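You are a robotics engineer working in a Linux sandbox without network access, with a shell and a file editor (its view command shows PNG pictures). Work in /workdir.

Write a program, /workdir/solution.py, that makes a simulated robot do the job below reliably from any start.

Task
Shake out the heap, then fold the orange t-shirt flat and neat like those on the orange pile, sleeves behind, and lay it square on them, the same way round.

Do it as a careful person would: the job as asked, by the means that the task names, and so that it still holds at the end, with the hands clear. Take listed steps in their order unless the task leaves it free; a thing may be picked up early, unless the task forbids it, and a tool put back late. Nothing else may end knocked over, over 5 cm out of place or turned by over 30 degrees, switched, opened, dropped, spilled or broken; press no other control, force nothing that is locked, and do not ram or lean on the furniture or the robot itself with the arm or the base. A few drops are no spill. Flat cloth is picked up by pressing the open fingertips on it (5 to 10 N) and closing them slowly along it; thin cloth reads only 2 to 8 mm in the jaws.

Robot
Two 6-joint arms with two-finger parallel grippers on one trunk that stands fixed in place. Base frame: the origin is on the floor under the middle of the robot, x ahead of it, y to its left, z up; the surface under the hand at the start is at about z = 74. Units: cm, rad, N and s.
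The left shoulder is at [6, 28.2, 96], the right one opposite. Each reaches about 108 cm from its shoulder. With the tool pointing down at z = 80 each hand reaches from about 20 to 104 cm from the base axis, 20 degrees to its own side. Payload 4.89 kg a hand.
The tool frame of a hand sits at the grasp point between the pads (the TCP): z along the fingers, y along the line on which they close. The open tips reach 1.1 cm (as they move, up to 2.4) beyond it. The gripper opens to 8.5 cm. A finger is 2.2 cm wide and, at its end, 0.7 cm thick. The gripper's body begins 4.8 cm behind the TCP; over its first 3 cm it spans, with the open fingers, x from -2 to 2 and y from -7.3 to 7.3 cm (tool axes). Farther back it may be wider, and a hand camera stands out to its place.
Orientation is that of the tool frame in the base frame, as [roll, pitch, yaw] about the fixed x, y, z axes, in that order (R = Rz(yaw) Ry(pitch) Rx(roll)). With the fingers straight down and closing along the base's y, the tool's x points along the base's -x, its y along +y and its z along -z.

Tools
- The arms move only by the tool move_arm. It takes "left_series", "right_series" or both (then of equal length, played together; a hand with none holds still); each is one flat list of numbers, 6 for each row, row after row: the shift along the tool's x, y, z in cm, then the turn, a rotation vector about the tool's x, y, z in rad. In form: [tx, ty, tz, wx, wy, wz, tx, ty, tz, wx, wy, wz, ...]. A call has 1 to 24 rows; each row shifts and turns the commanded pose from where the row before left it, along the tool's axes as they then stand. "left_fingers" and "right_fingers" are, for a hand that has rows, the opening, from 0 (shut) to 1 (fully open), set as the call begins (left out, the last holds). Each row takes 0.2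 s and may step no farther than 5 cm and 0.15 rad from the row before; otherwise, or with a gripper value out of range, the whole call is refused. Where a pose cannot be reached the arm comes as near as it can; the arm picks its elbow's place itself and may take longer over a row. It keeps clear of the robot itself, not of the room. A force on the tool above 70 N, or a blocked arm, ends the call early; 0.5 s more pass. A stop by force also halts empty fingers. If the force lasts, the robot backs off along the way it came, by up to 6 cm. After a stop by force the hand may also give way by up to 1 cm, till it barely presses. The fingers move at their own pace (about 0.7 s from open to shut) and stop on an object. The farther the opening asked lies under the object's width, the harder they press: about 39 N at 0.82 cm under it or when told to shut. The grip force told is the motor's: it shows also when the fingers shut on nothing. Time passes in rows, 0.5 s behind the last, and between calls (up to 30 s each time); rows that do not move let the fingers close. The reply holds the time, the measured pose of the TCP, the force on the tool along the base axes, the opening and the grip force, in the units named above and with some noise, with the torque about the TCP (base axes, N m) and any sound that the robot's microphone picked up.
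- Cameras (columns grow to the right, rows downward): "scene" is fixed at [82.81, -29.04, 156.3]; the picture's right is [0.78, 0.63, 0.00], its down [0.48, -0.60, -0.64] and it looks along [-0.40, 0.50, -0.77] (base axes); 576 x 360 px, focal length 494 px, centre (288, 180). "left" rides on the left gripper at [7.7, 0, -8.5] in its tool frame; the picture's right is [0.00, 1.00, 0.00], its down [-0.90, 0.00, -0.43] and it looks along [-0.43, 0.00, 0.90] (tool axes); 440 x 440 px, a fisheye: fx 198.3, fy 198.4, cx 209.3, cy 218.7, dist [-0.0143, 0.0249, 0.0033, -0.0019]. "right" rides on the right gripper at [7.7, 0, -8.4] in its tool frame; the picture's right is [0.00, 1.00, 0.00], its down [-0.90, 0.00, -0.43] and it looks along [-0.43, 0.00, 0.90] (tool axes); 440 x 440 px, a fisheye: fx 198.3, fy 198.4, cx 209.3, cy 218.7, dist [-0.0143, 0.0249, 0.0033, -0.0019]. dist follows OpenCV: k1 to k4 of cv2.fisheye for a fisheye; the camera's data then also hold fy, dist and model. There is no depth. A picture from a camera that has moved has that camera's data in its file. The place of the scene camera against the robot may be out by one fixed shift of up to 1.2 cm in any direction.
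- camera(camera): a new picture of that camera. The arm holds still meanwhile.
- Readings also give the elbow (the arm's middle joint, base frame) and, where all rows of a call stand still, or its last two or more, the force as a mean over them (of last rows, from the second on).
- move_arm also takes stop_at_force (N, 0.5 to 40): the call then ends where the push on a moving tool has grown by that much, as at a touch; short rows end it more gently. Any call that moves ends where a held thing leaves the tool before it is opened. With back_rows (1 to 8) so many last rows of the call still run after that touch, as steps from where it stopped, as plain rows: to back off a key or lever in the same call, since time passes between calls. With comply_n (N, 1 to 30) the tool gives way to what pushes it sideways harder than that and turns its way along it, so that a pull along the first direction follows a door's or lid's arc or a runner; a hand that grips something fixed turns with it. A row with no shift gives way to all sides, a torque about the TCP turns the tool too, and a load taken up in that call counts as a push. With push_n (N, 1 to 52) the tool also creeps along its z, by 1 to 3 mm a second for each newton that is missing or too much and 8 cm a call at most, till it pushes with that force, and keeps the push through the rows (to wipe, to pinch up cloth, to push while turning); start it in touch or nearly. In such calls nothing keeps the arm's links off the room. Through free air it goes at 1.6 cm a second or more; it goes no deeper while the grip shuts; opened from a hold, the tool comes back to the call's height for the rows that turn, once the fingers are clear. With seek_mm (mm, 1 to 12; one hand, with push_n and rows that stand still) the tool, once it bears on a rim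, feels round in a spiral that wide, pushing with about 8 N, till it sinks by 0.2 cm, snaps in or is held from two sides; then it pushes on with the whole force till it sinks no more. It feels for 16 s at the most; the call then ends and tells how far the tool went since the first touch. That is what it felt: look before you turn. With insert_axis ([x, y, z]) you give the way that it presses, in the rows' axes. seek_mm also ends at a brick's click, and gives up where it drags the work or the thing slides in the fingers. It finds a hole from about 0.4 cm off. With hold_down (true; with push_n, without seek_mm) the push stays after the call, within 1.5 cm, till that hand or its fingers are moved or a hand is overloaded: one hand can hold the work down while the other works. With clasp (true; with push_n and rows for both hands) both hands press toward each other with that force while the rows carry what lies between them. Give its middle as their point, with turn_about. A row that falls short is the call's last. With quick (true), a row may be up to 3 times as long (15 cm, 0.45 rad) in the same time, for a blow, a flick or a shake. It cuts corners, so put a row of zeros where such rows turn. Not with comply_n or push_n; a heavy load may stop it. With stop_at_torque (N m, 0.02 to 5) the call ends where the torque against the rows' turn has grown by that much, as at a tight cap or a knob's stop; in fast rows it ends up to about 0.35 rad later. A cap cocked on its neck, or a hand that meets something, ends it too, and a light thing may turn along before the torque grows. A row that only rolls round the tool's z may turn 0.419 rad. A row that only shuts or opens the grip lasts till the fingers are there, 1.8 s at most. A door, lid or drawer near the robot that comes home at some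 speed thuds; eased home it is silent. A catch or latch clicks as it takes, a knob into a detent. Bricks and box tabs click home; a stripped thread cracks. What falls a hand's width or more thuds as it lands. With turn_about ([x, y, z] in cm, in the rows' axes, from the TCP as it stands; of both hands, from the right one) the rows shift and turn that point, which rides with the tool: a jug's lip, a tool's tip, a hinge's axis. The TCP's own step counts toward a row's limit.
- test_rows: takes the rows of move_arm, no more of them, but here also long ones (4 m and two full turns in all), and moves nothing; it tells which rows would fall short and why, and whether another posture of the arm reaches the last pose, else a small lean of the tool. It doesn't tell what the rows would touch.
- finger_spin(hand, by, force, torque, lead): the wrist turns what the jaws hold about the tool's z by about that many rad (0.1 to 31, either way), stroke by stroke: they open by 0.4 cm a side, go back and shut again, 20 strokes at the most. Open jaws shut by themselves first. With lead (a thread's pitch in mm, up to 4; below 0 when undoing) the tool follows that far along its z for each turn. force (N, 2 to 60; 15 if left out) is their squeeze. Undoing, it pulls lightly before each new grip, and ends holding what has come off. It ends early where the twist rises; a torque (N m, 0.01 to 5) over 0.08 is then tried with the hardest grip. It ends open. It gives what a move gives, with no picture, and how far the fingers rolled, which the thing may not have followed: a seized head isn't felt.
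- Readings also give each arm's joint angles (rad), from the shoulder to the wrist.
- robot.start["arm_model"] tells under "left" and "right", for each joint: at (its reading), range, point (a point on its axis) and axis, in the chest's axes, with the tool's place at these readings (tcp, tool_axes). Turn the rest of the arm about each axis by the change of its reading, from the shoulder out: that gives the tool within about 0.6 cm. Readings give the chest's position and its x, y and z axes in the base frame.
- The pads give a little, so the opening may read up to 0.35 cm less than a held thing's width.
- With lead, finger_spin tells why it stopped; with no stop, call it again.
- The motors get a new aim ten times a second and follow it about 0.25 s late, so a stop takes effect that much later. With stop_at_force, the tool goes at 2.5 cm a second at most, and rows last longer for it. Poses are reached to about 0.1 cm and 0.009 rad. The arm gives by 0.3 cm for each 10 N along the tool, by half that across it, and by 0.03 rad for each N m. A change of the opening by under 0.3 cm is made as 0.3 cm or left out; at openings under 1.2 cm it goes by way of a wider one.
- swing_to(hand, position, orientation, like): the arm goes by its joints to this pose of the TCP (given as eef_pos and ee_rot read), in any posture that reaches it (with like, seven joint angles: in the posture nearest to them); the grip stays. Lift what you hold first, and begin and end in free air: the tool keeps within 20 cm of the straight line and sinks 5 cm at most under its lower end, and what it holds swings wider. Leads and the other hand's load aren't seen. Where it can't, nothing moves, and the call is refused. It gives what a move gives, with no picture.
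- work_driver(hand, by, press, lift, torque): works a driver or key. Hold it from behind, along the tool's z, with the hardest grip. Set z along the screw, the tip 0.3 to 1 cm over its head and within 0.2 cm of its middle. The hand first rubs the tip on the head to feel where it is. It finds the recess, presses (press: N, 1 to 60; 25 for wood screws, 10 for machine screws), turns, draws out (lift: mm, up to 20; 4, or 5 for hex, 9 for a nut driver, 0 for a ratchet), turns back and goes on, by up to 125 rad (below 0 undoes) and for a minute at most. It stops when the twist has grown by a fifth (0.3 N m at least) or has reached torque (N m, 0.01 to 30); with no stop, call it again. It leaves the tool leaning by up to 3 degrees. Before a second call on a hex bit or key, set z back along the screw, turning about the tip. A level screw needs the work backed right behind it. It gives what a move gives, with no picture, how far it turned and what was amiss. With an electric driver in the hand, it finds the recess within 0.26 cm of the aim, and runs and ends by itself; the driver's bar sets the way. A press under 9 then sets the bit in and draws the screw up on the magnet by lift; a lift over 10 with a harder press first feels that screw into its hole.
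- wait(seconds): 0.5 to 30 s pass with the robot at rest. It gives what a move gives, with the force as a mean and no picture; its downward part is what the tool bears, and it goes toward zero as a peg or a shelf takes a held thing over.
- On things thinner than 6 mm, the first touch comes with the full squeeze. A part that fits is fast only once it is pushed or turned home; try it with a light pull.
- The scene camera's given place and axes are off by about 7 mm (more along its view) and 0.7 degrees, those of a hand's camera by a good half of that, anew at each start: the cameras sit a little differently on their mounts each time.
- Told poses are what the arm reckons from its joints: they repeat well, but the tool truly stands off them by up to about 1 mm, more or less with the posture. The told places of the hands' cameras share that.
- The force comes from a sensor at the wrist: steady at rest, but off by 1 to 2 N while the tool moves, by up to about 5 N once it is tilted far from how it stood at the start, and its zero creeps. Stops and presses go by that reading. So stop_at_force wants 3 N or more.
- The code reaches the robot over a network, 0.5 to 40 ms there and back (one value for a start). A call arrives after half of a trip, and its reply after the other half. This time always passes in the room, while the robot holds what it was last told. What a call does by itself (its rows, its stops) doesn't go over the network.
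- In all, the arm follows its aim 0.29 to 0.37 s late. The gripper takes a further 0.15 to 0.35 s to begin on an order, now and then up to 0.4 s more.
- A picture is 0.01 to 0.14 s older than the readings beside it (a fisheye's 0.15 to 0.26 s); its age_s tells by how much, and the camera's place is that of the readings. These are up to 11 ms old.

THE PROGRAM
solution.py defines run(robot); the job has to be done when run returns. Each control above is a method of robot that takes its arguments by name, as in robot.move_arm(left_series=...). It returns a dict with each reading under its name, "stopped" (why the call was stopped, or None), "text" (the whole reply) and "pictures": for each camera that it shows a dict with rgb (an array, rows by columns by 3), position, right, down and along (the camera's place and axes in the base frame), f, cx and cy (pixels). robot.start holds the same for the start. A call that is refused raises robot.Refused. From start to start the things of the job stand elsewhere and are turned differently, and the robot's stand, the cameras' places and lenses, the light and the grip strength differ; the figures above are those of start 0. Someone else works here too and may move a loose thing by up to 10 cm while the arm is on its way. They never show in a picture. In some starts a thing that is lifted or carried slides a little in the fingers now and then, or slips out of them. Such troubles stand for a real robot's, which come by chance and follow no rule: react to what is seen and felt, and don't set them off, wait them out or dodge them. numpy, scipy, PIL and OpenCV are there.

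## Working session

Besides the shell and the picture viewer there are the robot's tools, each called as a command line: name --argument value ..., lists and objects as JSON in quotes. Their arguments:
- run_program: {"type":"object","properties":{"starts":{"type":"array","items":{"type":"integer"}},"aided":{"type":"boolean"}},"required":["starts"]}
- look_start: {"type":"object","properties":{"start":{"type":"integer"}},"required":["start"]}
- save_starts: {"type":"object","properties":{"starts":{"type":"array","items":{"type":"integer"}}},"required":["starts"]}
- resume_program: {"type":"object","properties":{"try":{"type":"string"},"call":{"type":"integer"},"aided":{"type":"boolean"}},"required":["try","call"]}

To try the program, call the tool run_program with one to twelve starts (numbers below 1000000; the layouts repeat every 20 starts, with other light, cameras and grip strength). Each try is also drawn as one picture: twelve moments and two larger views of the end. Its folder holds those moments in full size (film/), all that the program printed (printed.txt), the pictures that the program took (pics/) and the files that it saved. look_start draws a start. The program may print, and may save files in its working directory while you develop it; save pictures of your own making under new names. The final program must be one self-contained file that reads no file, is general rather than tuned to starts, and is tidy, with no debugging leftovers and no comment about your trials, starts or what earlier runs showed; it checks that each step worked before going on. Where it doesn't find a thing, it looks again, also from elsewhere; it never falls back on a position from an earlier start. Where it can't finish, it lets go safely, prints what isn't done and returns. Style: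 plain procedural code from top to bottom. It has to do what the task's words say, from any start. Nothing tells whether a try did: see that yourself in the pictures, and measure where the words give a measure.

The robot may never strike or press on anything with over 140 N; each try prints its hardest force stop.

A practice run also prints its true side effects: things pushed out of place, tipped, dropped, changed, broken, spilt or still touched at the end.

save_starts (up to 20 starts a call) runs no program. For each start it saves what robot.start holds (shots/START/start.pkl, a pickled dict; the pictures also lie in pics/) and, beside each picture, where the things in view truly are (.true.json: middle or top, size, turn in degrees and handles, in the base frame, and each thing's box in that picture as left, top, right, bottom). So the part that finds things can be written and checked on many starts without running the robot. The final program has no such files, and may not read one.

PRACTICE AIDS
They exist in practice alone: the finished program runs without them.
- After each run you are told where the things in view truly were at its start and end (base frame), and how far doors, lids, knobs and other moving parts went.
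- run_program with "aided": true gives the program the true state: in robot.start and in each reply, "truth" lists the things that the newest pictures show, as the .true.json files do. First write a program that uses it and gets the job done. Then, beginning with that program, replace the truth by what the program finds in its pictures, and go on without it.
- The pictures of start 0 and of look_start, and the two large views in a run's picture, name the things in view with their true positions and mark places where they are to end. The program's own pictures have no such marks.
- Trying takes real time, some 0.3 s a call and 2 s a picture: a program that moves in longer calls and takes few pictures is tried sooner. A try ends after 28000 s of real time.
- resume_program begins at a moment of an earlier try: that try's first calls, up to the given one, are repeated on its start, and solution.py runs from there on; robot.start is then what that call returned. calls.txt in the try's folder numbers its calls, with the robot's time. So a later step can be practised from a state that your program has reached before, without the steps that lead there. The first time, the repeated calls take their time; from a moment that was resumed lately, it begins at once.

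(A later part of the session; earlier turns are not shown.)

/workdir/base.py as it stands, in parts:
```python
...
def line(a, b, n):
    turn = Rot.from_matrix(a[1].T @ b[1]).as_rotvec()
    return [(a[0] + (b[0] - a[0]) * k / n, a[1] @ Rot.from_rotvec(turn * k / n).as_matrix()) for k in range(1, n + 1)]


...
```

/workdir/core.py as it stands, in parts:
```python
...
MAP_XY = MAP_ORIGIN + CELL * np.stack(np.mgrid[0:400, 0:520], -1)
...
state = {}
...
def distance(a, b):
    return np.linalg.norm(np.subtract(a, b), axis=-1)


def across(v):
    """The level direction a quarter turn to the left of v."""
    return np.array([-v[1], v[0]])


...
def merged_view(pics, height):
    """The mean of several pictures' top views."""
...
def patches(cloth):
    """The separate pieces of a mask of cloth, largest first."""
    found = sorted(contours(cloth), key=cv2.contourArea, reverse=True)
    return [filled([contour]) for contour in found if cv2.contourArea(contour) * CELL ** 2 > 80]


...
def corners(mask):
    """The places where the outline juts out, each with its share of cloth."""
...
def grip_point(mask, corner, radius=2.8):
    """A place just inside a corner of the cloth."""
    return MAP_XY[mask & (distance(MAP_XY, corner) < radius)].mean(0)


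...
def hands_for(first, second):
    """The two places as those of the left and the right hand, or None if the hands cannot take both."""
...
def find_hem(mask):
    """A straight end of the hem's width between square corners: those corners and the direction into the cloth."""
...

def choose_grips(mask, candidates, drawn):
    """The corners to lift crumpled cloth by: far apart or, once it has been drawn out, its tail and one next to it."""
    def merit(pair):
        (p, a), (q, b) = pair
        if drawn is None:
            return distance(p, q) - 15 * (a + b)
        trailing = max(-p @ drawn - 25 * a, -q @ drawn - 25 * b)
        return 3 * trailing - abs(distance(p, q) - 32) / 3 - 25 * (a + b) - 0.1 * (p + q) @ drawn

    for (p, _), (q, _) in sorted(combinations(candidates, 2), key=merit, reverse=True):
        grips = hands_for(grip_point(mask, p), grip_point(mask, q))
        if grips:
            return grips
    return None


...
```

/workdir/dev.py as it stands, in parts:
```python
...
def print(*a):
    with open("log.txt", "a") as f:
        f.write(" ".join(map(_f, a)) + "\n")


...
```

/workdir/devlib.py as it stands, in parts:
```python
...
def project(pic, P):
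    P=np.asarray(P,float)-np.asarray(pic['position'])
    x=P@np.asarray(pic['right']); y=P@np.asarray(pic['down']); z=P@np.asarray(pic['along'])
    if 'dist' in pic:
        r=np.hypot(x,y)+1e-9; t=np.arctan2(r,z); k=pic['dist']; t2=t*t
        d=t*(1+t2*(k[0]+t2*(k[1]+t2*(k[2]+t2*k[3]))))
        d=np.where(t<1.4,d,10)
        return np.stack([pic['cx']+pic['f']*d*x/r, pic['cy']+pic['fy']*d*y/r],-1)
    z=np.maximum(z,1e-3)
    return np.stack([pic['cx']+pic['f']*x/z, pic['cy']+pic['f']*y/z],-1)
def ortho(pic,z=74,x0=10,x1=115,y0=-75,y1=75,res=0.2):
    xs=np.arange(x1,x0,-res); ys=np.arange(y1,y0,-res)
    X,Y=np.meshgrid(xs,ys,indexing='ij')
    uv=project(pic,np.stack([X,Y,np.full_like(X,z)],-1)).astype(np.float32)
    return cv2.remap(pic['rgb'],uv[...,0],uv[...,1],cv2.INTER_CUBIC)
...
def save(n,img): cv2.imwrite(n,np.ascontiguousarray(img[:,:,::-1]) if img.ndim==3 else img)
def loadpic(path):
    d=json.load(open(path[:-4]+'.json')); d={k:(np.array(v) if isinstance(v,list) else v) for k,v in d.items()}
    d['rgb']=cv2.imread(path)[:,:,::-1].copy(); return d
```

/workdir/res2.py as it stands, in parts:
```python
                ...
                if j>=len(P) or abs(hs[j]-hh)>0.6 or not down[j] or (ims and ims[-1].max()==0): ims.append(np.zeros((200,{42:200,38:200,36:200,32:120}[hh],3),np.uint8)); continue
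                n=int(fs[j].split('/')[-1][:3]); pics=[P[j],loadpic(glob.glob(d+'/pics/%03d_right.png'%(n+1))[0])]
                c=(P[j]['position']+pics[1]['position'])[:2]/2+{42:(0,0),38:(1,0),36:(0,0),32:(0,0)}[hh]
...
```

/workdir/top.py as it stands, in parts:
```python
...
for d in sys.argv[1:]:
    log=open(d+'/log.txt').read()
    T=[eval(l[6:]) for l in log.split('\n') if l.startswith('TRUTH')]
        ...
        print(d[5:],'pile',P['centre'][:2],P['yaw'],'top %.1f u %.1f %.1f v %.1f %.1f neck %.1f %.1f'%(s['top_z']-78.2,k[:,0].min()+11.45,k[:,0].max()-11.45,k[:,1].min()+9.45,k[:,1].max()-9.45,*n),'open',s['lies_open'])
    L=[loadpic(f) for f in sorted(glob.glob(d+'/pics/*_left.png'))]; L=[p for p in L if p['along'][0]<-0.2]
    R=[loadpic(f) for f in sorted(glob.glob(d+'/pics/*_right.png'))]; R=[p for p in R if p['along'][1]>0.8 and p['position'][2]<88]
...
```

View /workdir/viz/q.png

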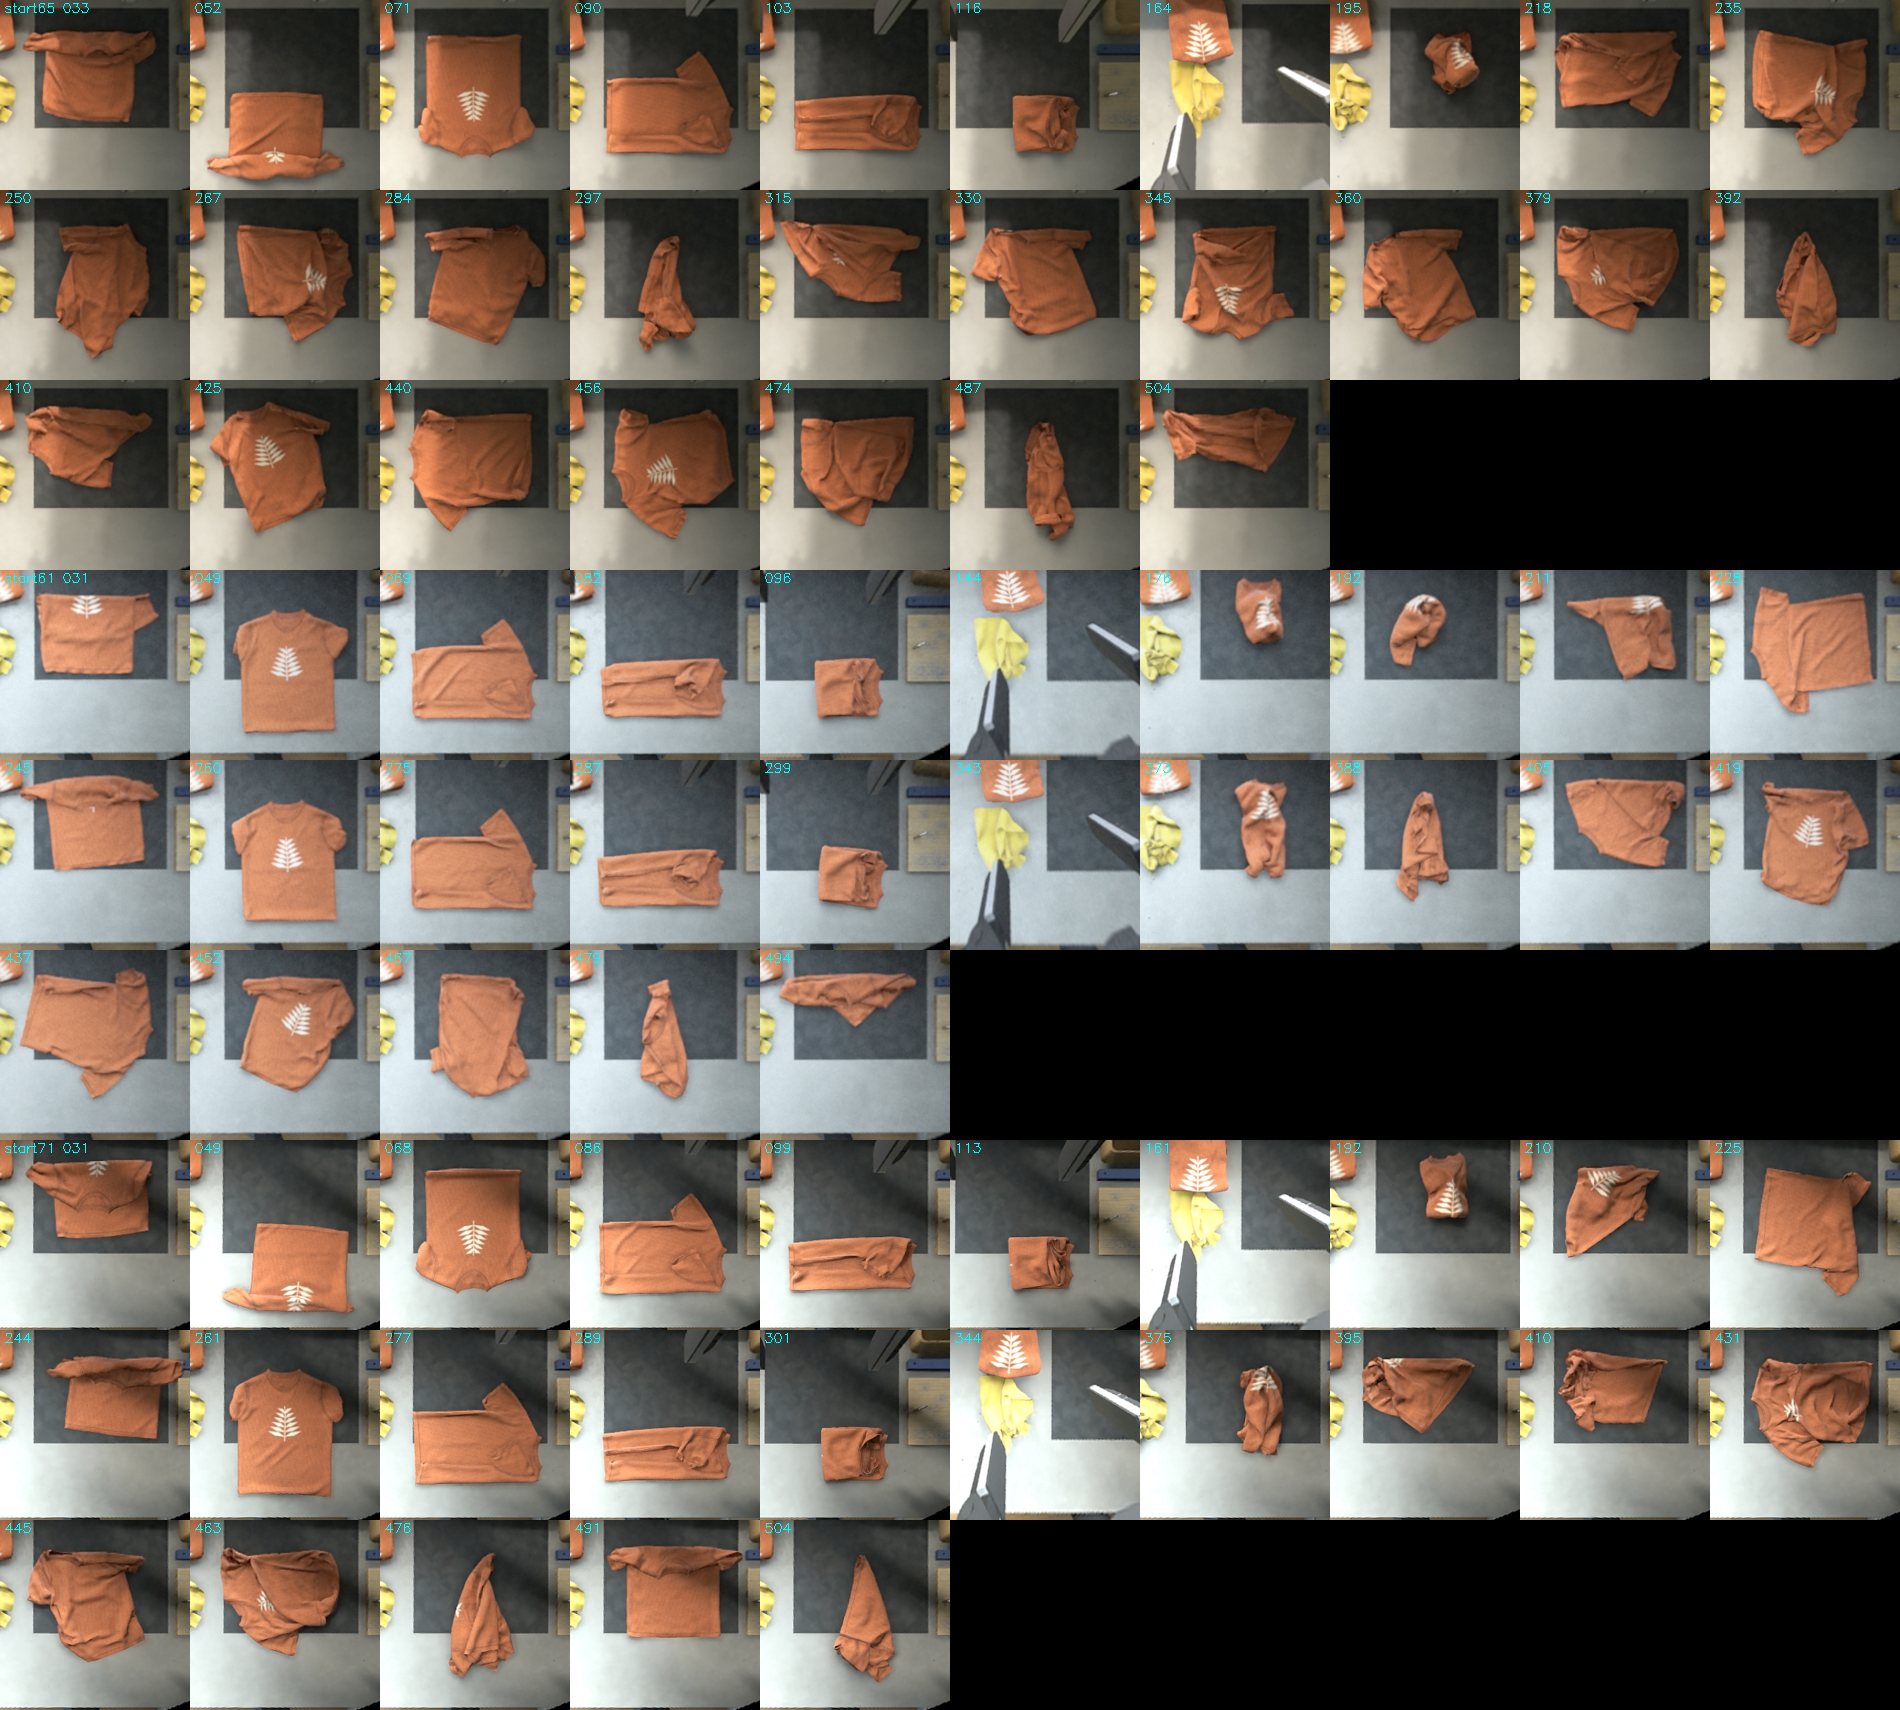

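```bash
cd /workdir && cat > t19.py <<'E'
"""dataset of looks without a hem: mask, truth landmarks, previous step"""
import sys,glob,re,pickle,numpy as np,core as C
from devlib import *
out=[]
for d in sorted(glob.glob('runs/02[4-8]_*')+glob.glob('runs/03[278]_*')+glob.glob('runs/042_*')):
    try: lines=open(d+'/log.txt').read().split('\n')
    except: continue
    ent=[]; prev=None
    for i,l in enumerate(lines):
        if l.startswith('choose_grips'): prev='c' if 'None' not in l else prev
        if l.startswith('face_up'): prev='H'
        if l.strip().startswith(('draw_in','fetch')): prev='r'
        m=re.match(r'\s+shirt_in t=\S+ call \d+ l \[(\S+), (\S+), (\S+)\]',l)
        if m and abs(float(m.group(3))-115.8)<0.6 and lines[i+1].strip().startswith('[['):
            t=lines[i+1].strip(); own=eval(t[:t.index(' neck')]); neck=eval(t[t.index('neck')+5:t.index(' open')])
            ent.append((np.array(own)[:,:2],np.array(neck)[:2],prev,float(m.group(1)),float(m.group(2))))
        elif m and abs(float(m.group(3))-115.8)<0.6: ent.append(None)
    fs=sorted(glob.glob(d+'/pics/*_left.png')); sel=[]
    for f in fs:
        j=json.load(open(f[:-4]+'.json'))
        if abs(j['position'][2]-124.3)<0.6 and abs(j['along'][0]-0.43)<0.02: sel.append(f)
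    if len(sel)!=len(ent): print(d,'mismatch',len(sel),len(ent)); continue
    for f,e in zip(sel,ent):
        if e is None: continue
        n=int(f.split('/')[-1][:3]); pics=[loadpic(f),loadpic(glob.glob(d+'/pics/%03d_right.png'%(n+1))[0])]
        v=C.merged_view(pics,0.8); ps=C.patches(v['cloth'])
        c=np.vstack([e[0],e[1]]).mean(0)
        if not ps: continue
        mask=min(ps,key=lambda m:C.distance(C.MAP_XY[m],c).min())
        if C.find_hem(mask): continue
        im=cv2.resize(ortho(pics[0],74.8,26,91,e[4]-13-32,e[4]-13+33,0.18),(190,190),interpolation=cv2.INTER_AREA)
        out.append(dict(f=f,mask=np.packbits(mask),own=e[0],neck=e[1],prev=e[2],yc=e[4]-13,im=im,area=mask.sum()/16))
pickle.dump(out,open('nohem.pkl','wb')); print(len(out), [sum(o['prev']==k for o in out) for k in 'cHr'])
E
time python3 t19.py
```

```text
Traceback (most recent call last):
  File "/workdir/t19.py", line 25, in <module>
    n=int(f.split('/')[-1][:3]); pics=[loadpic(f),loadpic(glob.glob(d+'/pics/%03d_right.png'%(n+1))[0])]
                                                          ~~~~~~~~~~~~~~~~~~~~~~~~~~~~~~~~~~~~~~~~~^^^
IndexError: list index out of range

real	0m30.936s
user	0m28.934s
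sys	0m3.025s
```

```bash
cd /workdir && sed -i "s/        if e is None: continue/        if e is None or not glob.glob(d+'\/pics\/%03d_right.png'%(int(f.split('\/')[-1][:3])+1)): continue/" t19.py && time python3 t19.py
```

```text
147 [108, 6, 33]
real	1m59.284s
user	1m49.986s
sys	0m12.072s
```

```bash
cd /workdir && cat > t20.py <<'E'
import pickle,numpy as np,cv2,sys,core as C
from itertools import combinations
from devlib import save
D=[o for o in pickle.load(open('nohem.pkl','rb')) if o['prev']=='c' and o['f'][5:8]>='026']
C.state.update(room=np.full((400,520),20.),grips=np.zeros((2,2)))
def px(o,p): return (int((o['yc']+33-p[1])/65*190),int((91-p[0])/65*190))
def alt(mask,cands,drawn):
    tail=max(cands,key=lambda c:-c[0]@drawn-25*c[1])[0]
    def merit(pair):
        (p,a),(q,b)=pair
        trailing=max(-p@drawn-25*a,-q@drawn-25*b)
        return 3*trailing-25*(a+b)+0.5*abs((p-q)@drawn)-0.5*abs((p-q)@C.across(drawn))
    for (p,_),(q,_) in sorted(combinations(cands,2),key=merit,reverse=True):
        g=C.hands_for(C.grip_point(mask,p),C.grip_point(mask,q))
        if g: return g
ims=[]
for k,o in enumerate(D):
    mask=np.unpackbits(o['mask'])[:400*520].reshape(400,520)>0; cands=C.corners(mask); im=(255*(o['im']/255)**0.8).astype(np.uint8)
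    for p in o['own'][:2]: cv2.circle(im,px(o,p),3,(0,255,0),-1)
    for p in o['own'][2:]: cv2.circle(im,px(o,p),3,(0,0,255),-1)
    for p,a in cands: cv2.circle(im,px(o,p),2,(255,255,255),-1)
    for f,col in ((C.choose_grips,(255,255,0)),(alt,(0,255,255))):
        g=f(mask,cands,np.array([1.,0]))
        if g: cv2.line(im,px(o,g[0]),px(o,g[1]),col,2 if col[0] else 1)
    cv2.putText(im,'%d a%d'%(k,o['area']),(3,12),0,0.45,(0,255,255),1); ims.append(im)
print(len(ims)); ims=ims[-80:]
while len(ims)%10: ims.append(ims[0]*0)
save('viz/q.png',np.vstack([np.hstack(ims[i:i+10]) for i in range(0,len(ims),10)]))
E
python3 t20.py
```

```text
72
```

View /workdir/viz/q.png

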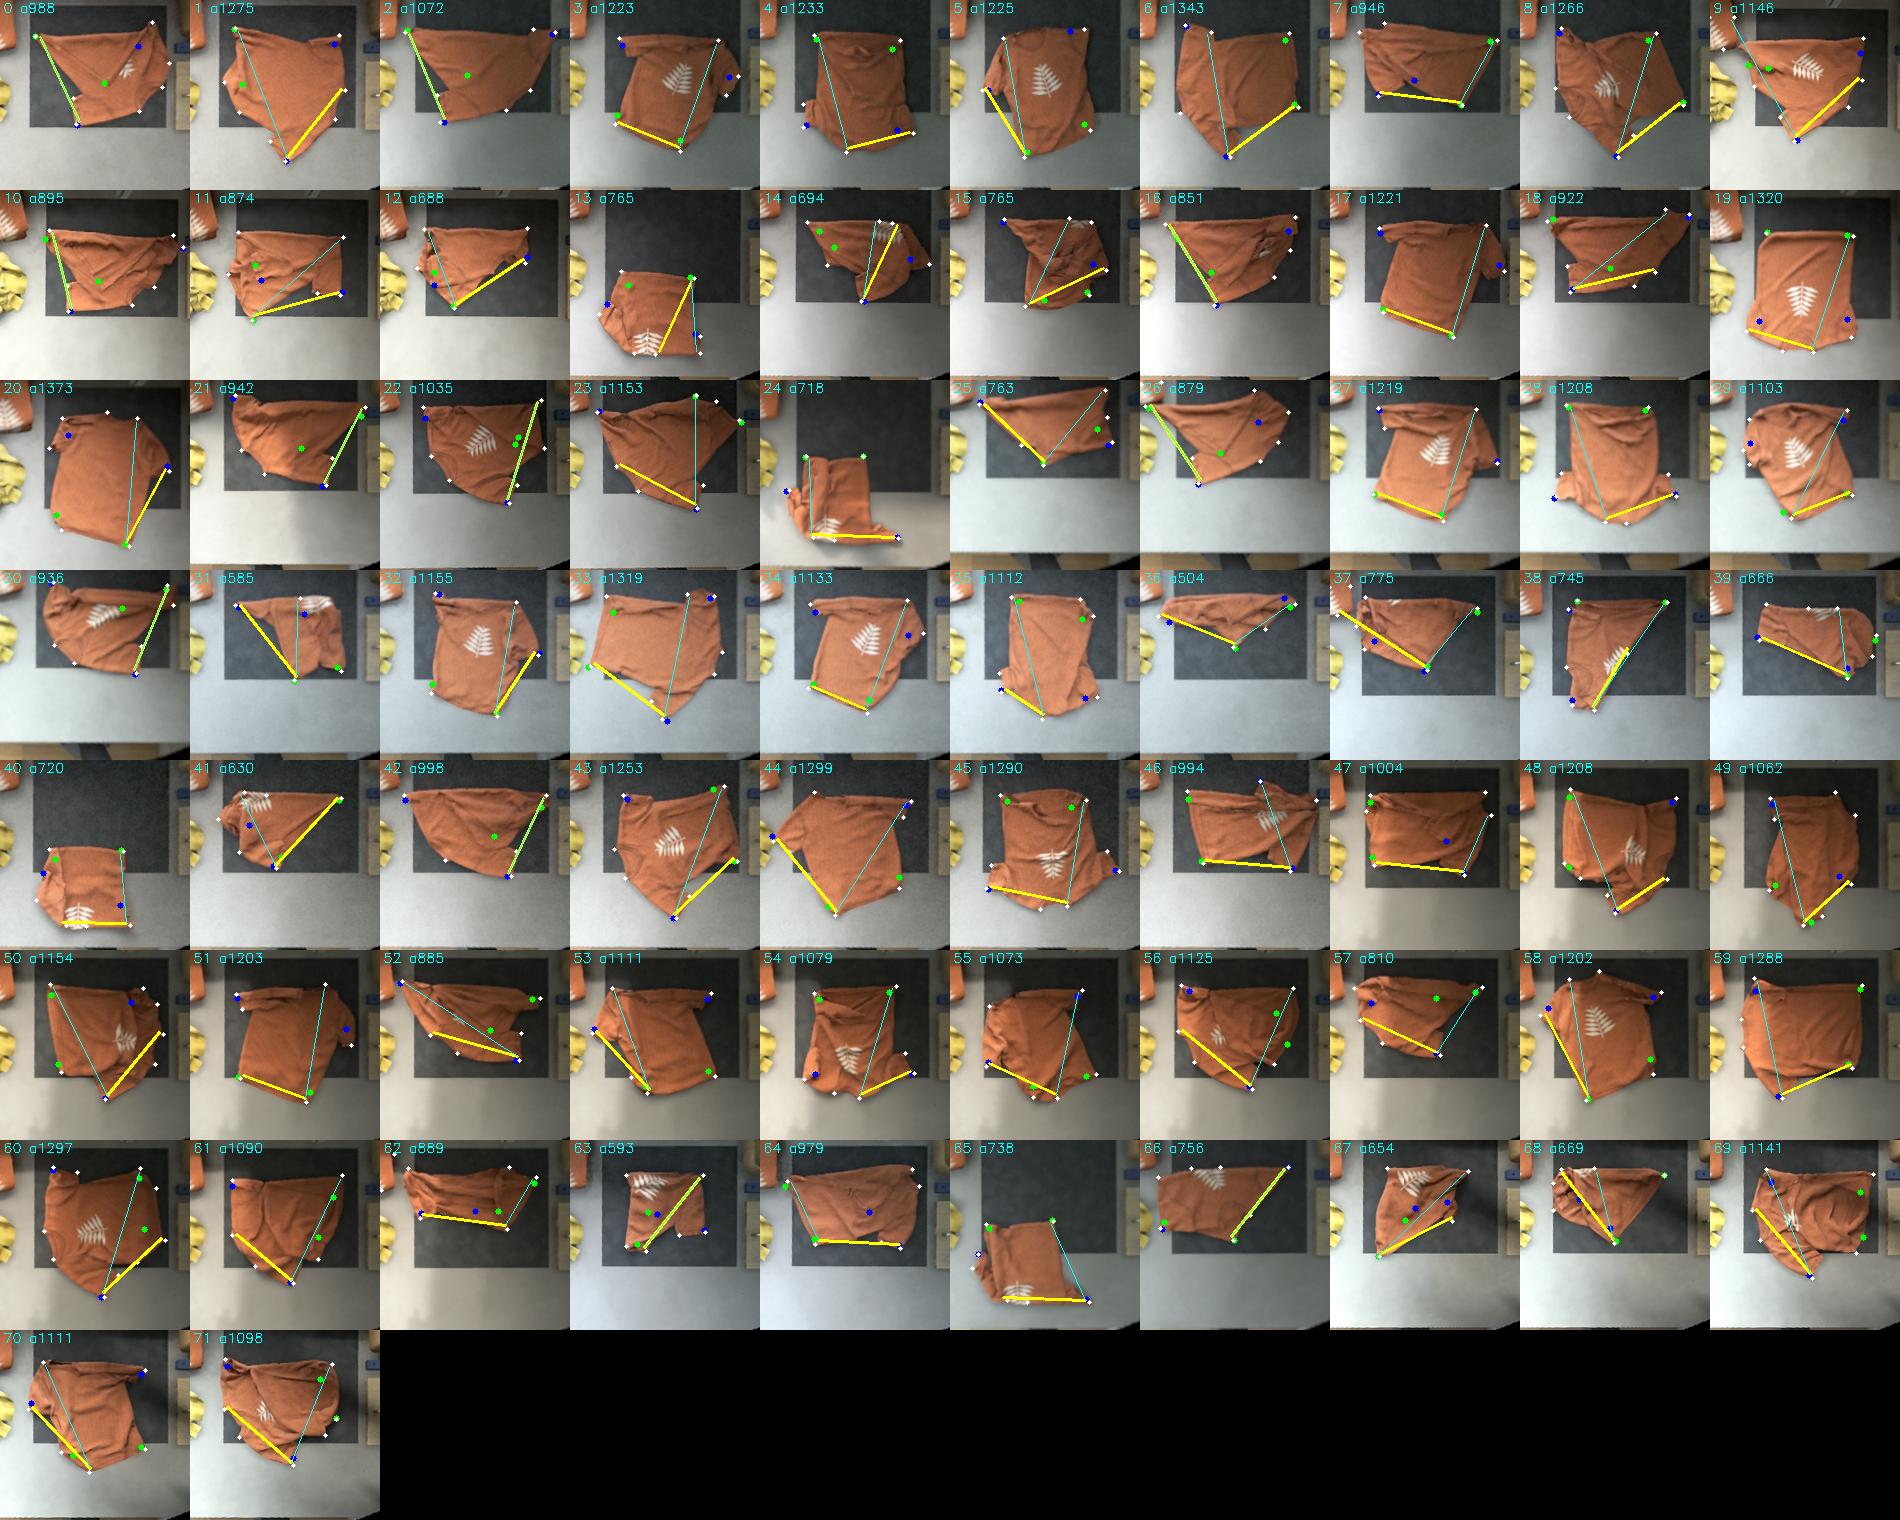

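```bash
cd /workdir && wc -l core.py && sed -n 1,330p core.py
```

```text
960 core.py
"""Shake out a heaped orange t-shirt, fold it and lay it on the pile of folded ones.

The shirt is shaken and drawn over the table until it lies flat and face up. It is hung from
one fold line and laid face down, the other side and then the hem are turned over, and the
packet is drawn onto the pile. The hand cameras check each step; after a setback the shirt is
shaken out anew.
"""
from contextlib import suppress
from itertools import combinations

import cv2
import numpy as np
from scipy.ndimage import map_coordinates
from scipy.optimize import least_squares
from scipy.spatial.transform import Rotation

HANDS = ("left", "right")
SIDE = {"left": 1, "right": -1}
SHOULDER = {"left": np.array([6.0, 28.2]), "right": np.array([6.0, -28.2])}
REACH_CENTRE = {"left": np.array([6.0, 41.5]), "right": np.array([6.0, -41.5])}
REACH = 88.0
TABLE = 74.0
FULL_GAP, CLOTH_GAP, ONE_LAYER_GAP, EMPTY_GAP = 8.5, 2.0, 0.265, 0.08
TIME_LIMIT, MOST_SETBACKS, MOST_LIFTS = 2000.0, 30, 5

# The top-down map of the table: its first cell, its cell size and its cells' places.
MAP_ORIGIN = np.array([12.0, -55.0])
CELL = 0.25
MAP_XY = MAP_ORIGIN + CELL * np.stack(np.mgrid[0:400, 0:520], -1)

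# The spread-out shirt, measured from the middle of its hem: toward the neck, and sideways.
HALF_WIDTH = 15.7
NECK = np.array([[41.3, 0.0]] + [[u, side * v] for side in (-1, 1)
                                 for u, v in ((41.4, 2.0), (41.9, 3.7), (42.5, 5.0), (41.5, 6.3), (40.6, 7.5))])
# The folds: the first one's distances from the middle line, the folded widths and the folded length.
HEM_FOLD, SHOULDER_FOLD = 9.9, 10.5
HEM_WIDTH, SHOULDER_WIDTH = 18.2, 19.6
PACKET_LENGTH = 23.4

END, PITCH = 6.0, (18, 25, 38, 49, 60)
state = {}


class Setback(Exception):
    """A step did not work out."""


def require(condition, trouble):
    if not condition:
        raise Setback(trouble)


# ---------------------------------------------------------------- geometry

def unit(v):
    return np.asarray(v, float) / (np.linalg.norm(v) + 1e-9)


def distance(a, b):
    return np.linalg.norm(np.subtract(a, b), axis=-1)


def across(v):
    """The level direction a quarter turn to the left of v."""
    return np.array([-v[1], v[0]])


def axes_of(along):
    return np.array([along, across(along)])


def heading(v):
    return np.degrees(np.arctan2(v[1], v[0]))


def direction(degrees):
    return np.array([np.cos(np.radians(degrees)), np.sin(np.radians(degrees))])


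def at_height(xy, height):
    return np.array([xy[0], xy[1], TABLE + height])


def tool_down(yaw=0.0, lean=(0.0, 0.0)):
    """Fingers down and turned by yaw; then pointed toward the level vector lean, by its length in degrees."""
    tilt = Rotation.from_rotvec(np.radians([lean[1], -lean[0], 0.0]))
    return (tilt * Rotation.from_euler("z", yaw, degrees=True)).as_matrix() @ np.diag([-1.0, 1.0, -1.0])


def tip_reach(gap):
    """How far the fingertips stand beyond the TCP at this opening."""
    return np.sqrt(5.715 ** 2 - (gap / 2 - 0.55) ** 2) - 3.29


def tips_at(xy, height, axes, gap=0.0):
    """The pose with the fingertips' middle over xy and their lowest corner at this height over the table."""
    drop = 1.1 * abs(axes[2, 0]) + (gap / 2 + 0.7) * abs(axes[2, 1])
    return at_height(xy, height + drop) - tip_reach(gap) * axes[:, 2], axes


def reach_lean(hand, xy, height):
    """The forward lean of the fingers that lets the arm reach a far or high place."""
    strain = max(1.2 * (xy[0] - 74), 2.4 * (distance(xy, REACH_CENTRE[hand]) - 79))
    return np.array([np.clip(strain + 0.45 * height, 0, 28), 0.0])


# ---------------------------------------------------------------- motion

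def reading(hand, name):
    return np.array(state["reply"][f"{hand}_{name}"], float)


def measured_pose(hand):
    return reading(hand, "eef_pos"), Rotation.from_euler("xyz", reading(hand, "ee_rot")).as_matrix()


def play(tracks, gaps=None, **options):
    """Send each hand through its list of poses, one pose a row."""
    robot, aim = state["robot"], state["aim"]
    for first in range(0, len(next(iter(tracks.values()))), 24):
        call, ends = dict(options), {}
        for hand, track in tracks.items():
            poses = [aim[hand], *track[first:first + 24]]
            call[f"{hand}_series"] = [
                float(v) for (place, axes), (next_place, next_axes) in zip(poses, poses[1:])
                for v in (*(axes.T @ (next_place - place)), *Rotation.from_matrix(axes.T @ next_axes).as_rotvec())]
            if gaps and hand in gaps:
                call[f"{hand}_fingers"] = float(gaps[hand] / FULL_GAP)
            ends[hand] = poses[-1]
        try:
            state["reply"] = robot.move_arm(**call)
        except robot.Refused as refusal:
            raise Setback(f"a move was refused ({refusal})")
        stopped = state["reply"]["stopped"]
        short = "out of reach" in state["reply"]["text"] and any(
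            distance(reading(hand, "eef_pos"), ends[hand][0]) > 0.6 for hand in tracks)
        aim.update({hand: measured_pose(hand) for hand in tracks} if stopped or short or "push_n" in options else ends)
        if stopped and "stop_at_force" in options:
            return
        require(not stopped and not short, f"a move ended early ({stopped or 'out of reach'})")


def pose_numbers(hand, pose):
    """A pose as place, yaw and lean, with the yaw in the range that this hand's wrist covers."""
    place, axes = pose
    lean = unit(axes[:2, 2]) * np.degrees(np.arccos(np.clip(-axes[2, 2], -1, 1)))
    yaw = heading(-(tool_down() @ tool_down(0, lean).T @ axes)[:2, 0])
    return np.array([*place, (yaw + 35 * SIDE[hand] + 180) % 360 - 180 - 35 * SIDE[hand], *lean])


def move(ways, gaps=None, step=4.5, **options):
    """Move the hands together in straight lines through their poses, step cm a row at most."""
    turn = min(24, 2.2 * step) if step > 5 else 8
    if step > 5:
        options["quick"] = True
    stops = {hand: [pose_numbers(hand, pose) for pose in [state["aim"][hand], *way]] for hand, way in ways.items()}
    legs = np.diff(list(stops.values()), axis=1)
    swing = np.linalg.norm(legs[..., 4:], axis=-1)
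    sizes = np.maximum(np.linalg.norm(legs[..., :3], axis=-1) / step,
                       np.hypot(abs(legs[..., 3]) + 0.6 * swing, swing) / turn)
    counts = np.maximum(np.ceil(sizes.max(0)), 1).astype(int)
    play({hand: [(row[:3], tool_down(row[3], row[4:])) for start, end, count in zip(stop, stop[1:], counts)
                 for row in np.linspace(start, end, count + 1)[1:]] for hand, stop in stops.items()}, gaps, **options)


def travel(poses, gaps=None):
    """Take both hands through free air to their poses, keeping them apart on the way."""
    ways = {hand: [] for hand in HANDS}
    for pair in (state["aim"], poses):
        apart = (pair["left"][0] - pair["right"][0])[:2]
        lacking = 26 - np.linalg.norm(apart)
        if lacking > 2:
            for hand in HANDS:
                ways[hand].append((pair[hand][0] + (*(SIDE[hand] * lacking / 2 * unit(apart)), 3), pair[hand][1]))
    move({hand: ways[hand] + [poses[hand]] for hand in HANDS}, gaps, step=9)


def shifted(hand, shift):
    place, axes = state["aim"][hand]
    return place + shift, axes


def parked(hand):
    """A pose high on the hand's own side, out of the other one's way."""
    return at_height((50, state["work"][1] + 42 * SIDE[hand]), 40), tool_down()


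def other(hand):
    return HANDS[hand == "left"]


def set_fingers(hands, gap, **options):
    play({hand: [state["aim"][hand]] for hand in hands}, {hand: gap for hand in hands}, **options)


def holding(hand):
    return EMPTY_GAP < reading(hand, "finger_gap") < CLOTH_GAP


def check_hold(hands):
    for hand in hands:
        require(holding(hand), f"the {hand} hand holds no cloth")


def pinch(grips, gap, least=EMPTY_GAP):
    """Press the open fingertips on the cloth and close them along it.

    Each hand's grip is a place, the tool's axes and a step into the cloth; a hand that reads
    less than least tries once more, that much farther in.
    """
    travel({hand: tips_at(xy, 12, axes, gap) for hand, (xy, axes, _) in grips.items()}, {hand: gap for hand in grips})
    for second_try in (False, True):
        move({hand: [tips_at(xy, height, axes, gap) for height in (1.8, 0.4)] for hand, (xy, axes, _) in grips.items()})
        set_fingers(grips, 0, push_n=6)
        grips = {hand: (xy + deeper, axes, deeper) for hand, (xy, axes, deeper) in grips.items()
                 if reading(hand, "finger_gap") < least}
        if second_try or not grips:
            break
        gap += 1
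        set_fingers(grips, gap)
        move({hand: [shifted(hand, (0, 0, 3))] for hand in grips})
    check_hold(HANDS)


def press_on(hand, xy, axes, top, bottom, force):
    """Lower the open fingertips between two heights till they press. Returns the height at which they end."""
    move({hand: [tips_at(xy, height, axes, FULL_GAP) for height in (top + 5, top)]}, {hand: FULL_GAP})
    move({hand: [tips_at(xy, bottom, axes, FULL_GAP)]}, stop_at_force=force)
    return reading(hand, "eef_pos")[2] - tips_at(xy, 0, axes, FULL_GAP)[0][2]


def lift(hand, rise):
    move({hand: [shifted(hand, (0, 0, rise))]})


# ---------------------------------------------------------------- vision

def picture(camera):
    return state["robot"].camera(camera=camera)["pictures"][camera]


def project(pic, points):
    """The pixels of points in a hand camera's picture, and whether each is in view ahead of the fingers."""
    rays = points - np.asarray(pic["position"])
    x, y, z = (rays @ np.asarray(pic[name]) for name in ("right", "down", "along"))
    radius = np.hypot(x, y) + 1e-9
    angle = np.arctan2(radius, z)
    scale = angle * np.polyval([*pic["dist"][::-1], 1.0], angle ** 2) / radius
    pixels = np.stack([pic["cx"] + pic["f"] * scale * x, pic["cy"] + pic["fy"] * scale * y], -1)
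    inside = np.all((pixels > 3) & (pixels < np.array(pic["rgb"].shape[1::-1]) - 4), -1)
    return pixels.astype(np.float32), inside & (angle < 1.03) & (y < 0.1 * z)


def level_points(xy, height):
    return np.dstack([xy, np.full(xy.shape[:2], TABLE + height)])


def disc(radius):
    size = 2 * int(round(radius / CELL)) + 1
    return cv2.getStructuringElement(cv2.MORPH_ELLIPSE, (size, size))


def morph(mask, operation, radius):
    return cv2.morphologyEx(mask.astype(np.uint8), operation, disc(radius)) > 0


def depth_inside(mask):
    """Each cell's distance from the mask's outline in cm, negative outside."""
    inner, outer = (cv2.distanceTransform(m.astype(np.uint8), cv2.DIST_L2, 5) for m in (mask, ~mask))
    return CELL * np.where(mask, inner - 0.5, 0.5 - outer)


def contours(mask):
    return cv2.findContours(mask.astype(np.uint8), cv2.RETR_EXTERNAL, cv2.CHAIN_APPROX_NONE)[0]


def filled(shapes):
    return cv2.drawContours(np.zeros(MAP_XY.shape[:2], np.uint8), shapes, -1, 1, cv2.FILLED) > 0


def outline(mask):
    return MAP_ORIGIN + CELL * max(contours(mask), key=len)[:, 0, ::-1]


def sample(layer, xy):
    """A map layer's values at these places."""
    cells = (np.asarray(xy) - MAP_ORIGIN) / CELL
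    return map_coordinates(layer, cells.reshape(-1, 2).T, float, order=1, mode="nearest").reshape(cells.shape[:-1])


def top_view(pic, height):
    """What a picture shows on the level at this height over the table, as map layers."""
    pixels, seen = project(pic, level_points(MAP_XY, height))
    rgb = cv2.remap(cv2.GaussianBlur(pic["rgb"], (0, 0), 0.6).astype(np.float32), pixels, None, cv2.INTER_LINEAR) + 2
    red, yellow = np.log(rgb[..., 0] / rgb[..., 1]), np.log(rgb[..., 1] / rgb[..., 2])
    grey = seen & (abs(red) < 0.15) & (abs(yellow) < 0.2) & (rgb[..., 1] > 50) & (rgb.max(-1) < 245)
    if grey.any():
        red, yellow = red - np.median(red[grey]), yellow - np.median(yellow[grey])
    orange = seen & (red > np.where(rgb[..., 0] > 240, 0.2, 0.33)) & (red > 0.75 * yellow) & (yellow > 0.12)
    orange = morph(orange, cv2.MORPH_OPEN, 0.25)
    cloth = filled(contours(morph(orange, cv2.MORPH_CLOSE, 1.0)))
    pale = seen & ~orange
    if orange.any():
        pale &= rgb[..., 1] > 1.35 * np.median(rgb[..., 1][orange])
    warmth = red + yellow
    coloured = morph(seen & ((warmth > 0.19) | (warmth < -0.4)) & (rgb.max(-1) > 25), cv2.MORPH_OPEN, 0.75)
    return {"seen": seen, "depth": depth_inside(cloth), "pale": pale, "coloured": coloured}


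def merged_view(pics, height):
    """The mean of several pictures' top views."""
    views = [top_view(pic, height) for pic in pics]
    seen = np.any([view["seen"] for view in views], 0)
    return {"seen": seen,
            "cloth": sum(np.clip(view["depth"], -3, 3) * view["seen"] for view in views) > 0,
            "pale": np.any([view["pale"] for view in views], 0),
            "coloured": seen & np.all([view["coloured"] | ~view["seen"] for view in views], 0)}


def patches(cloth):
    """The separate pieces of a mask of cloth, largest first."""
    found = sorted(contours(cloth), key=cv2.contourArea, reverse=True)
    return [filled([contour]) for contour in found if cv2.contourArea(contour) * CELL ** 2 > 80]


def bounding_box(mask):
    """The middle, the two axes and the two sizes of the smallest rectangle round a mask."""
    middle, size, turn = cv2.minAreaRect(outline(mask).astype(np.float32))
    return np.array(middle), axes_of(direction(turn)), np.array(size) + CELL
```

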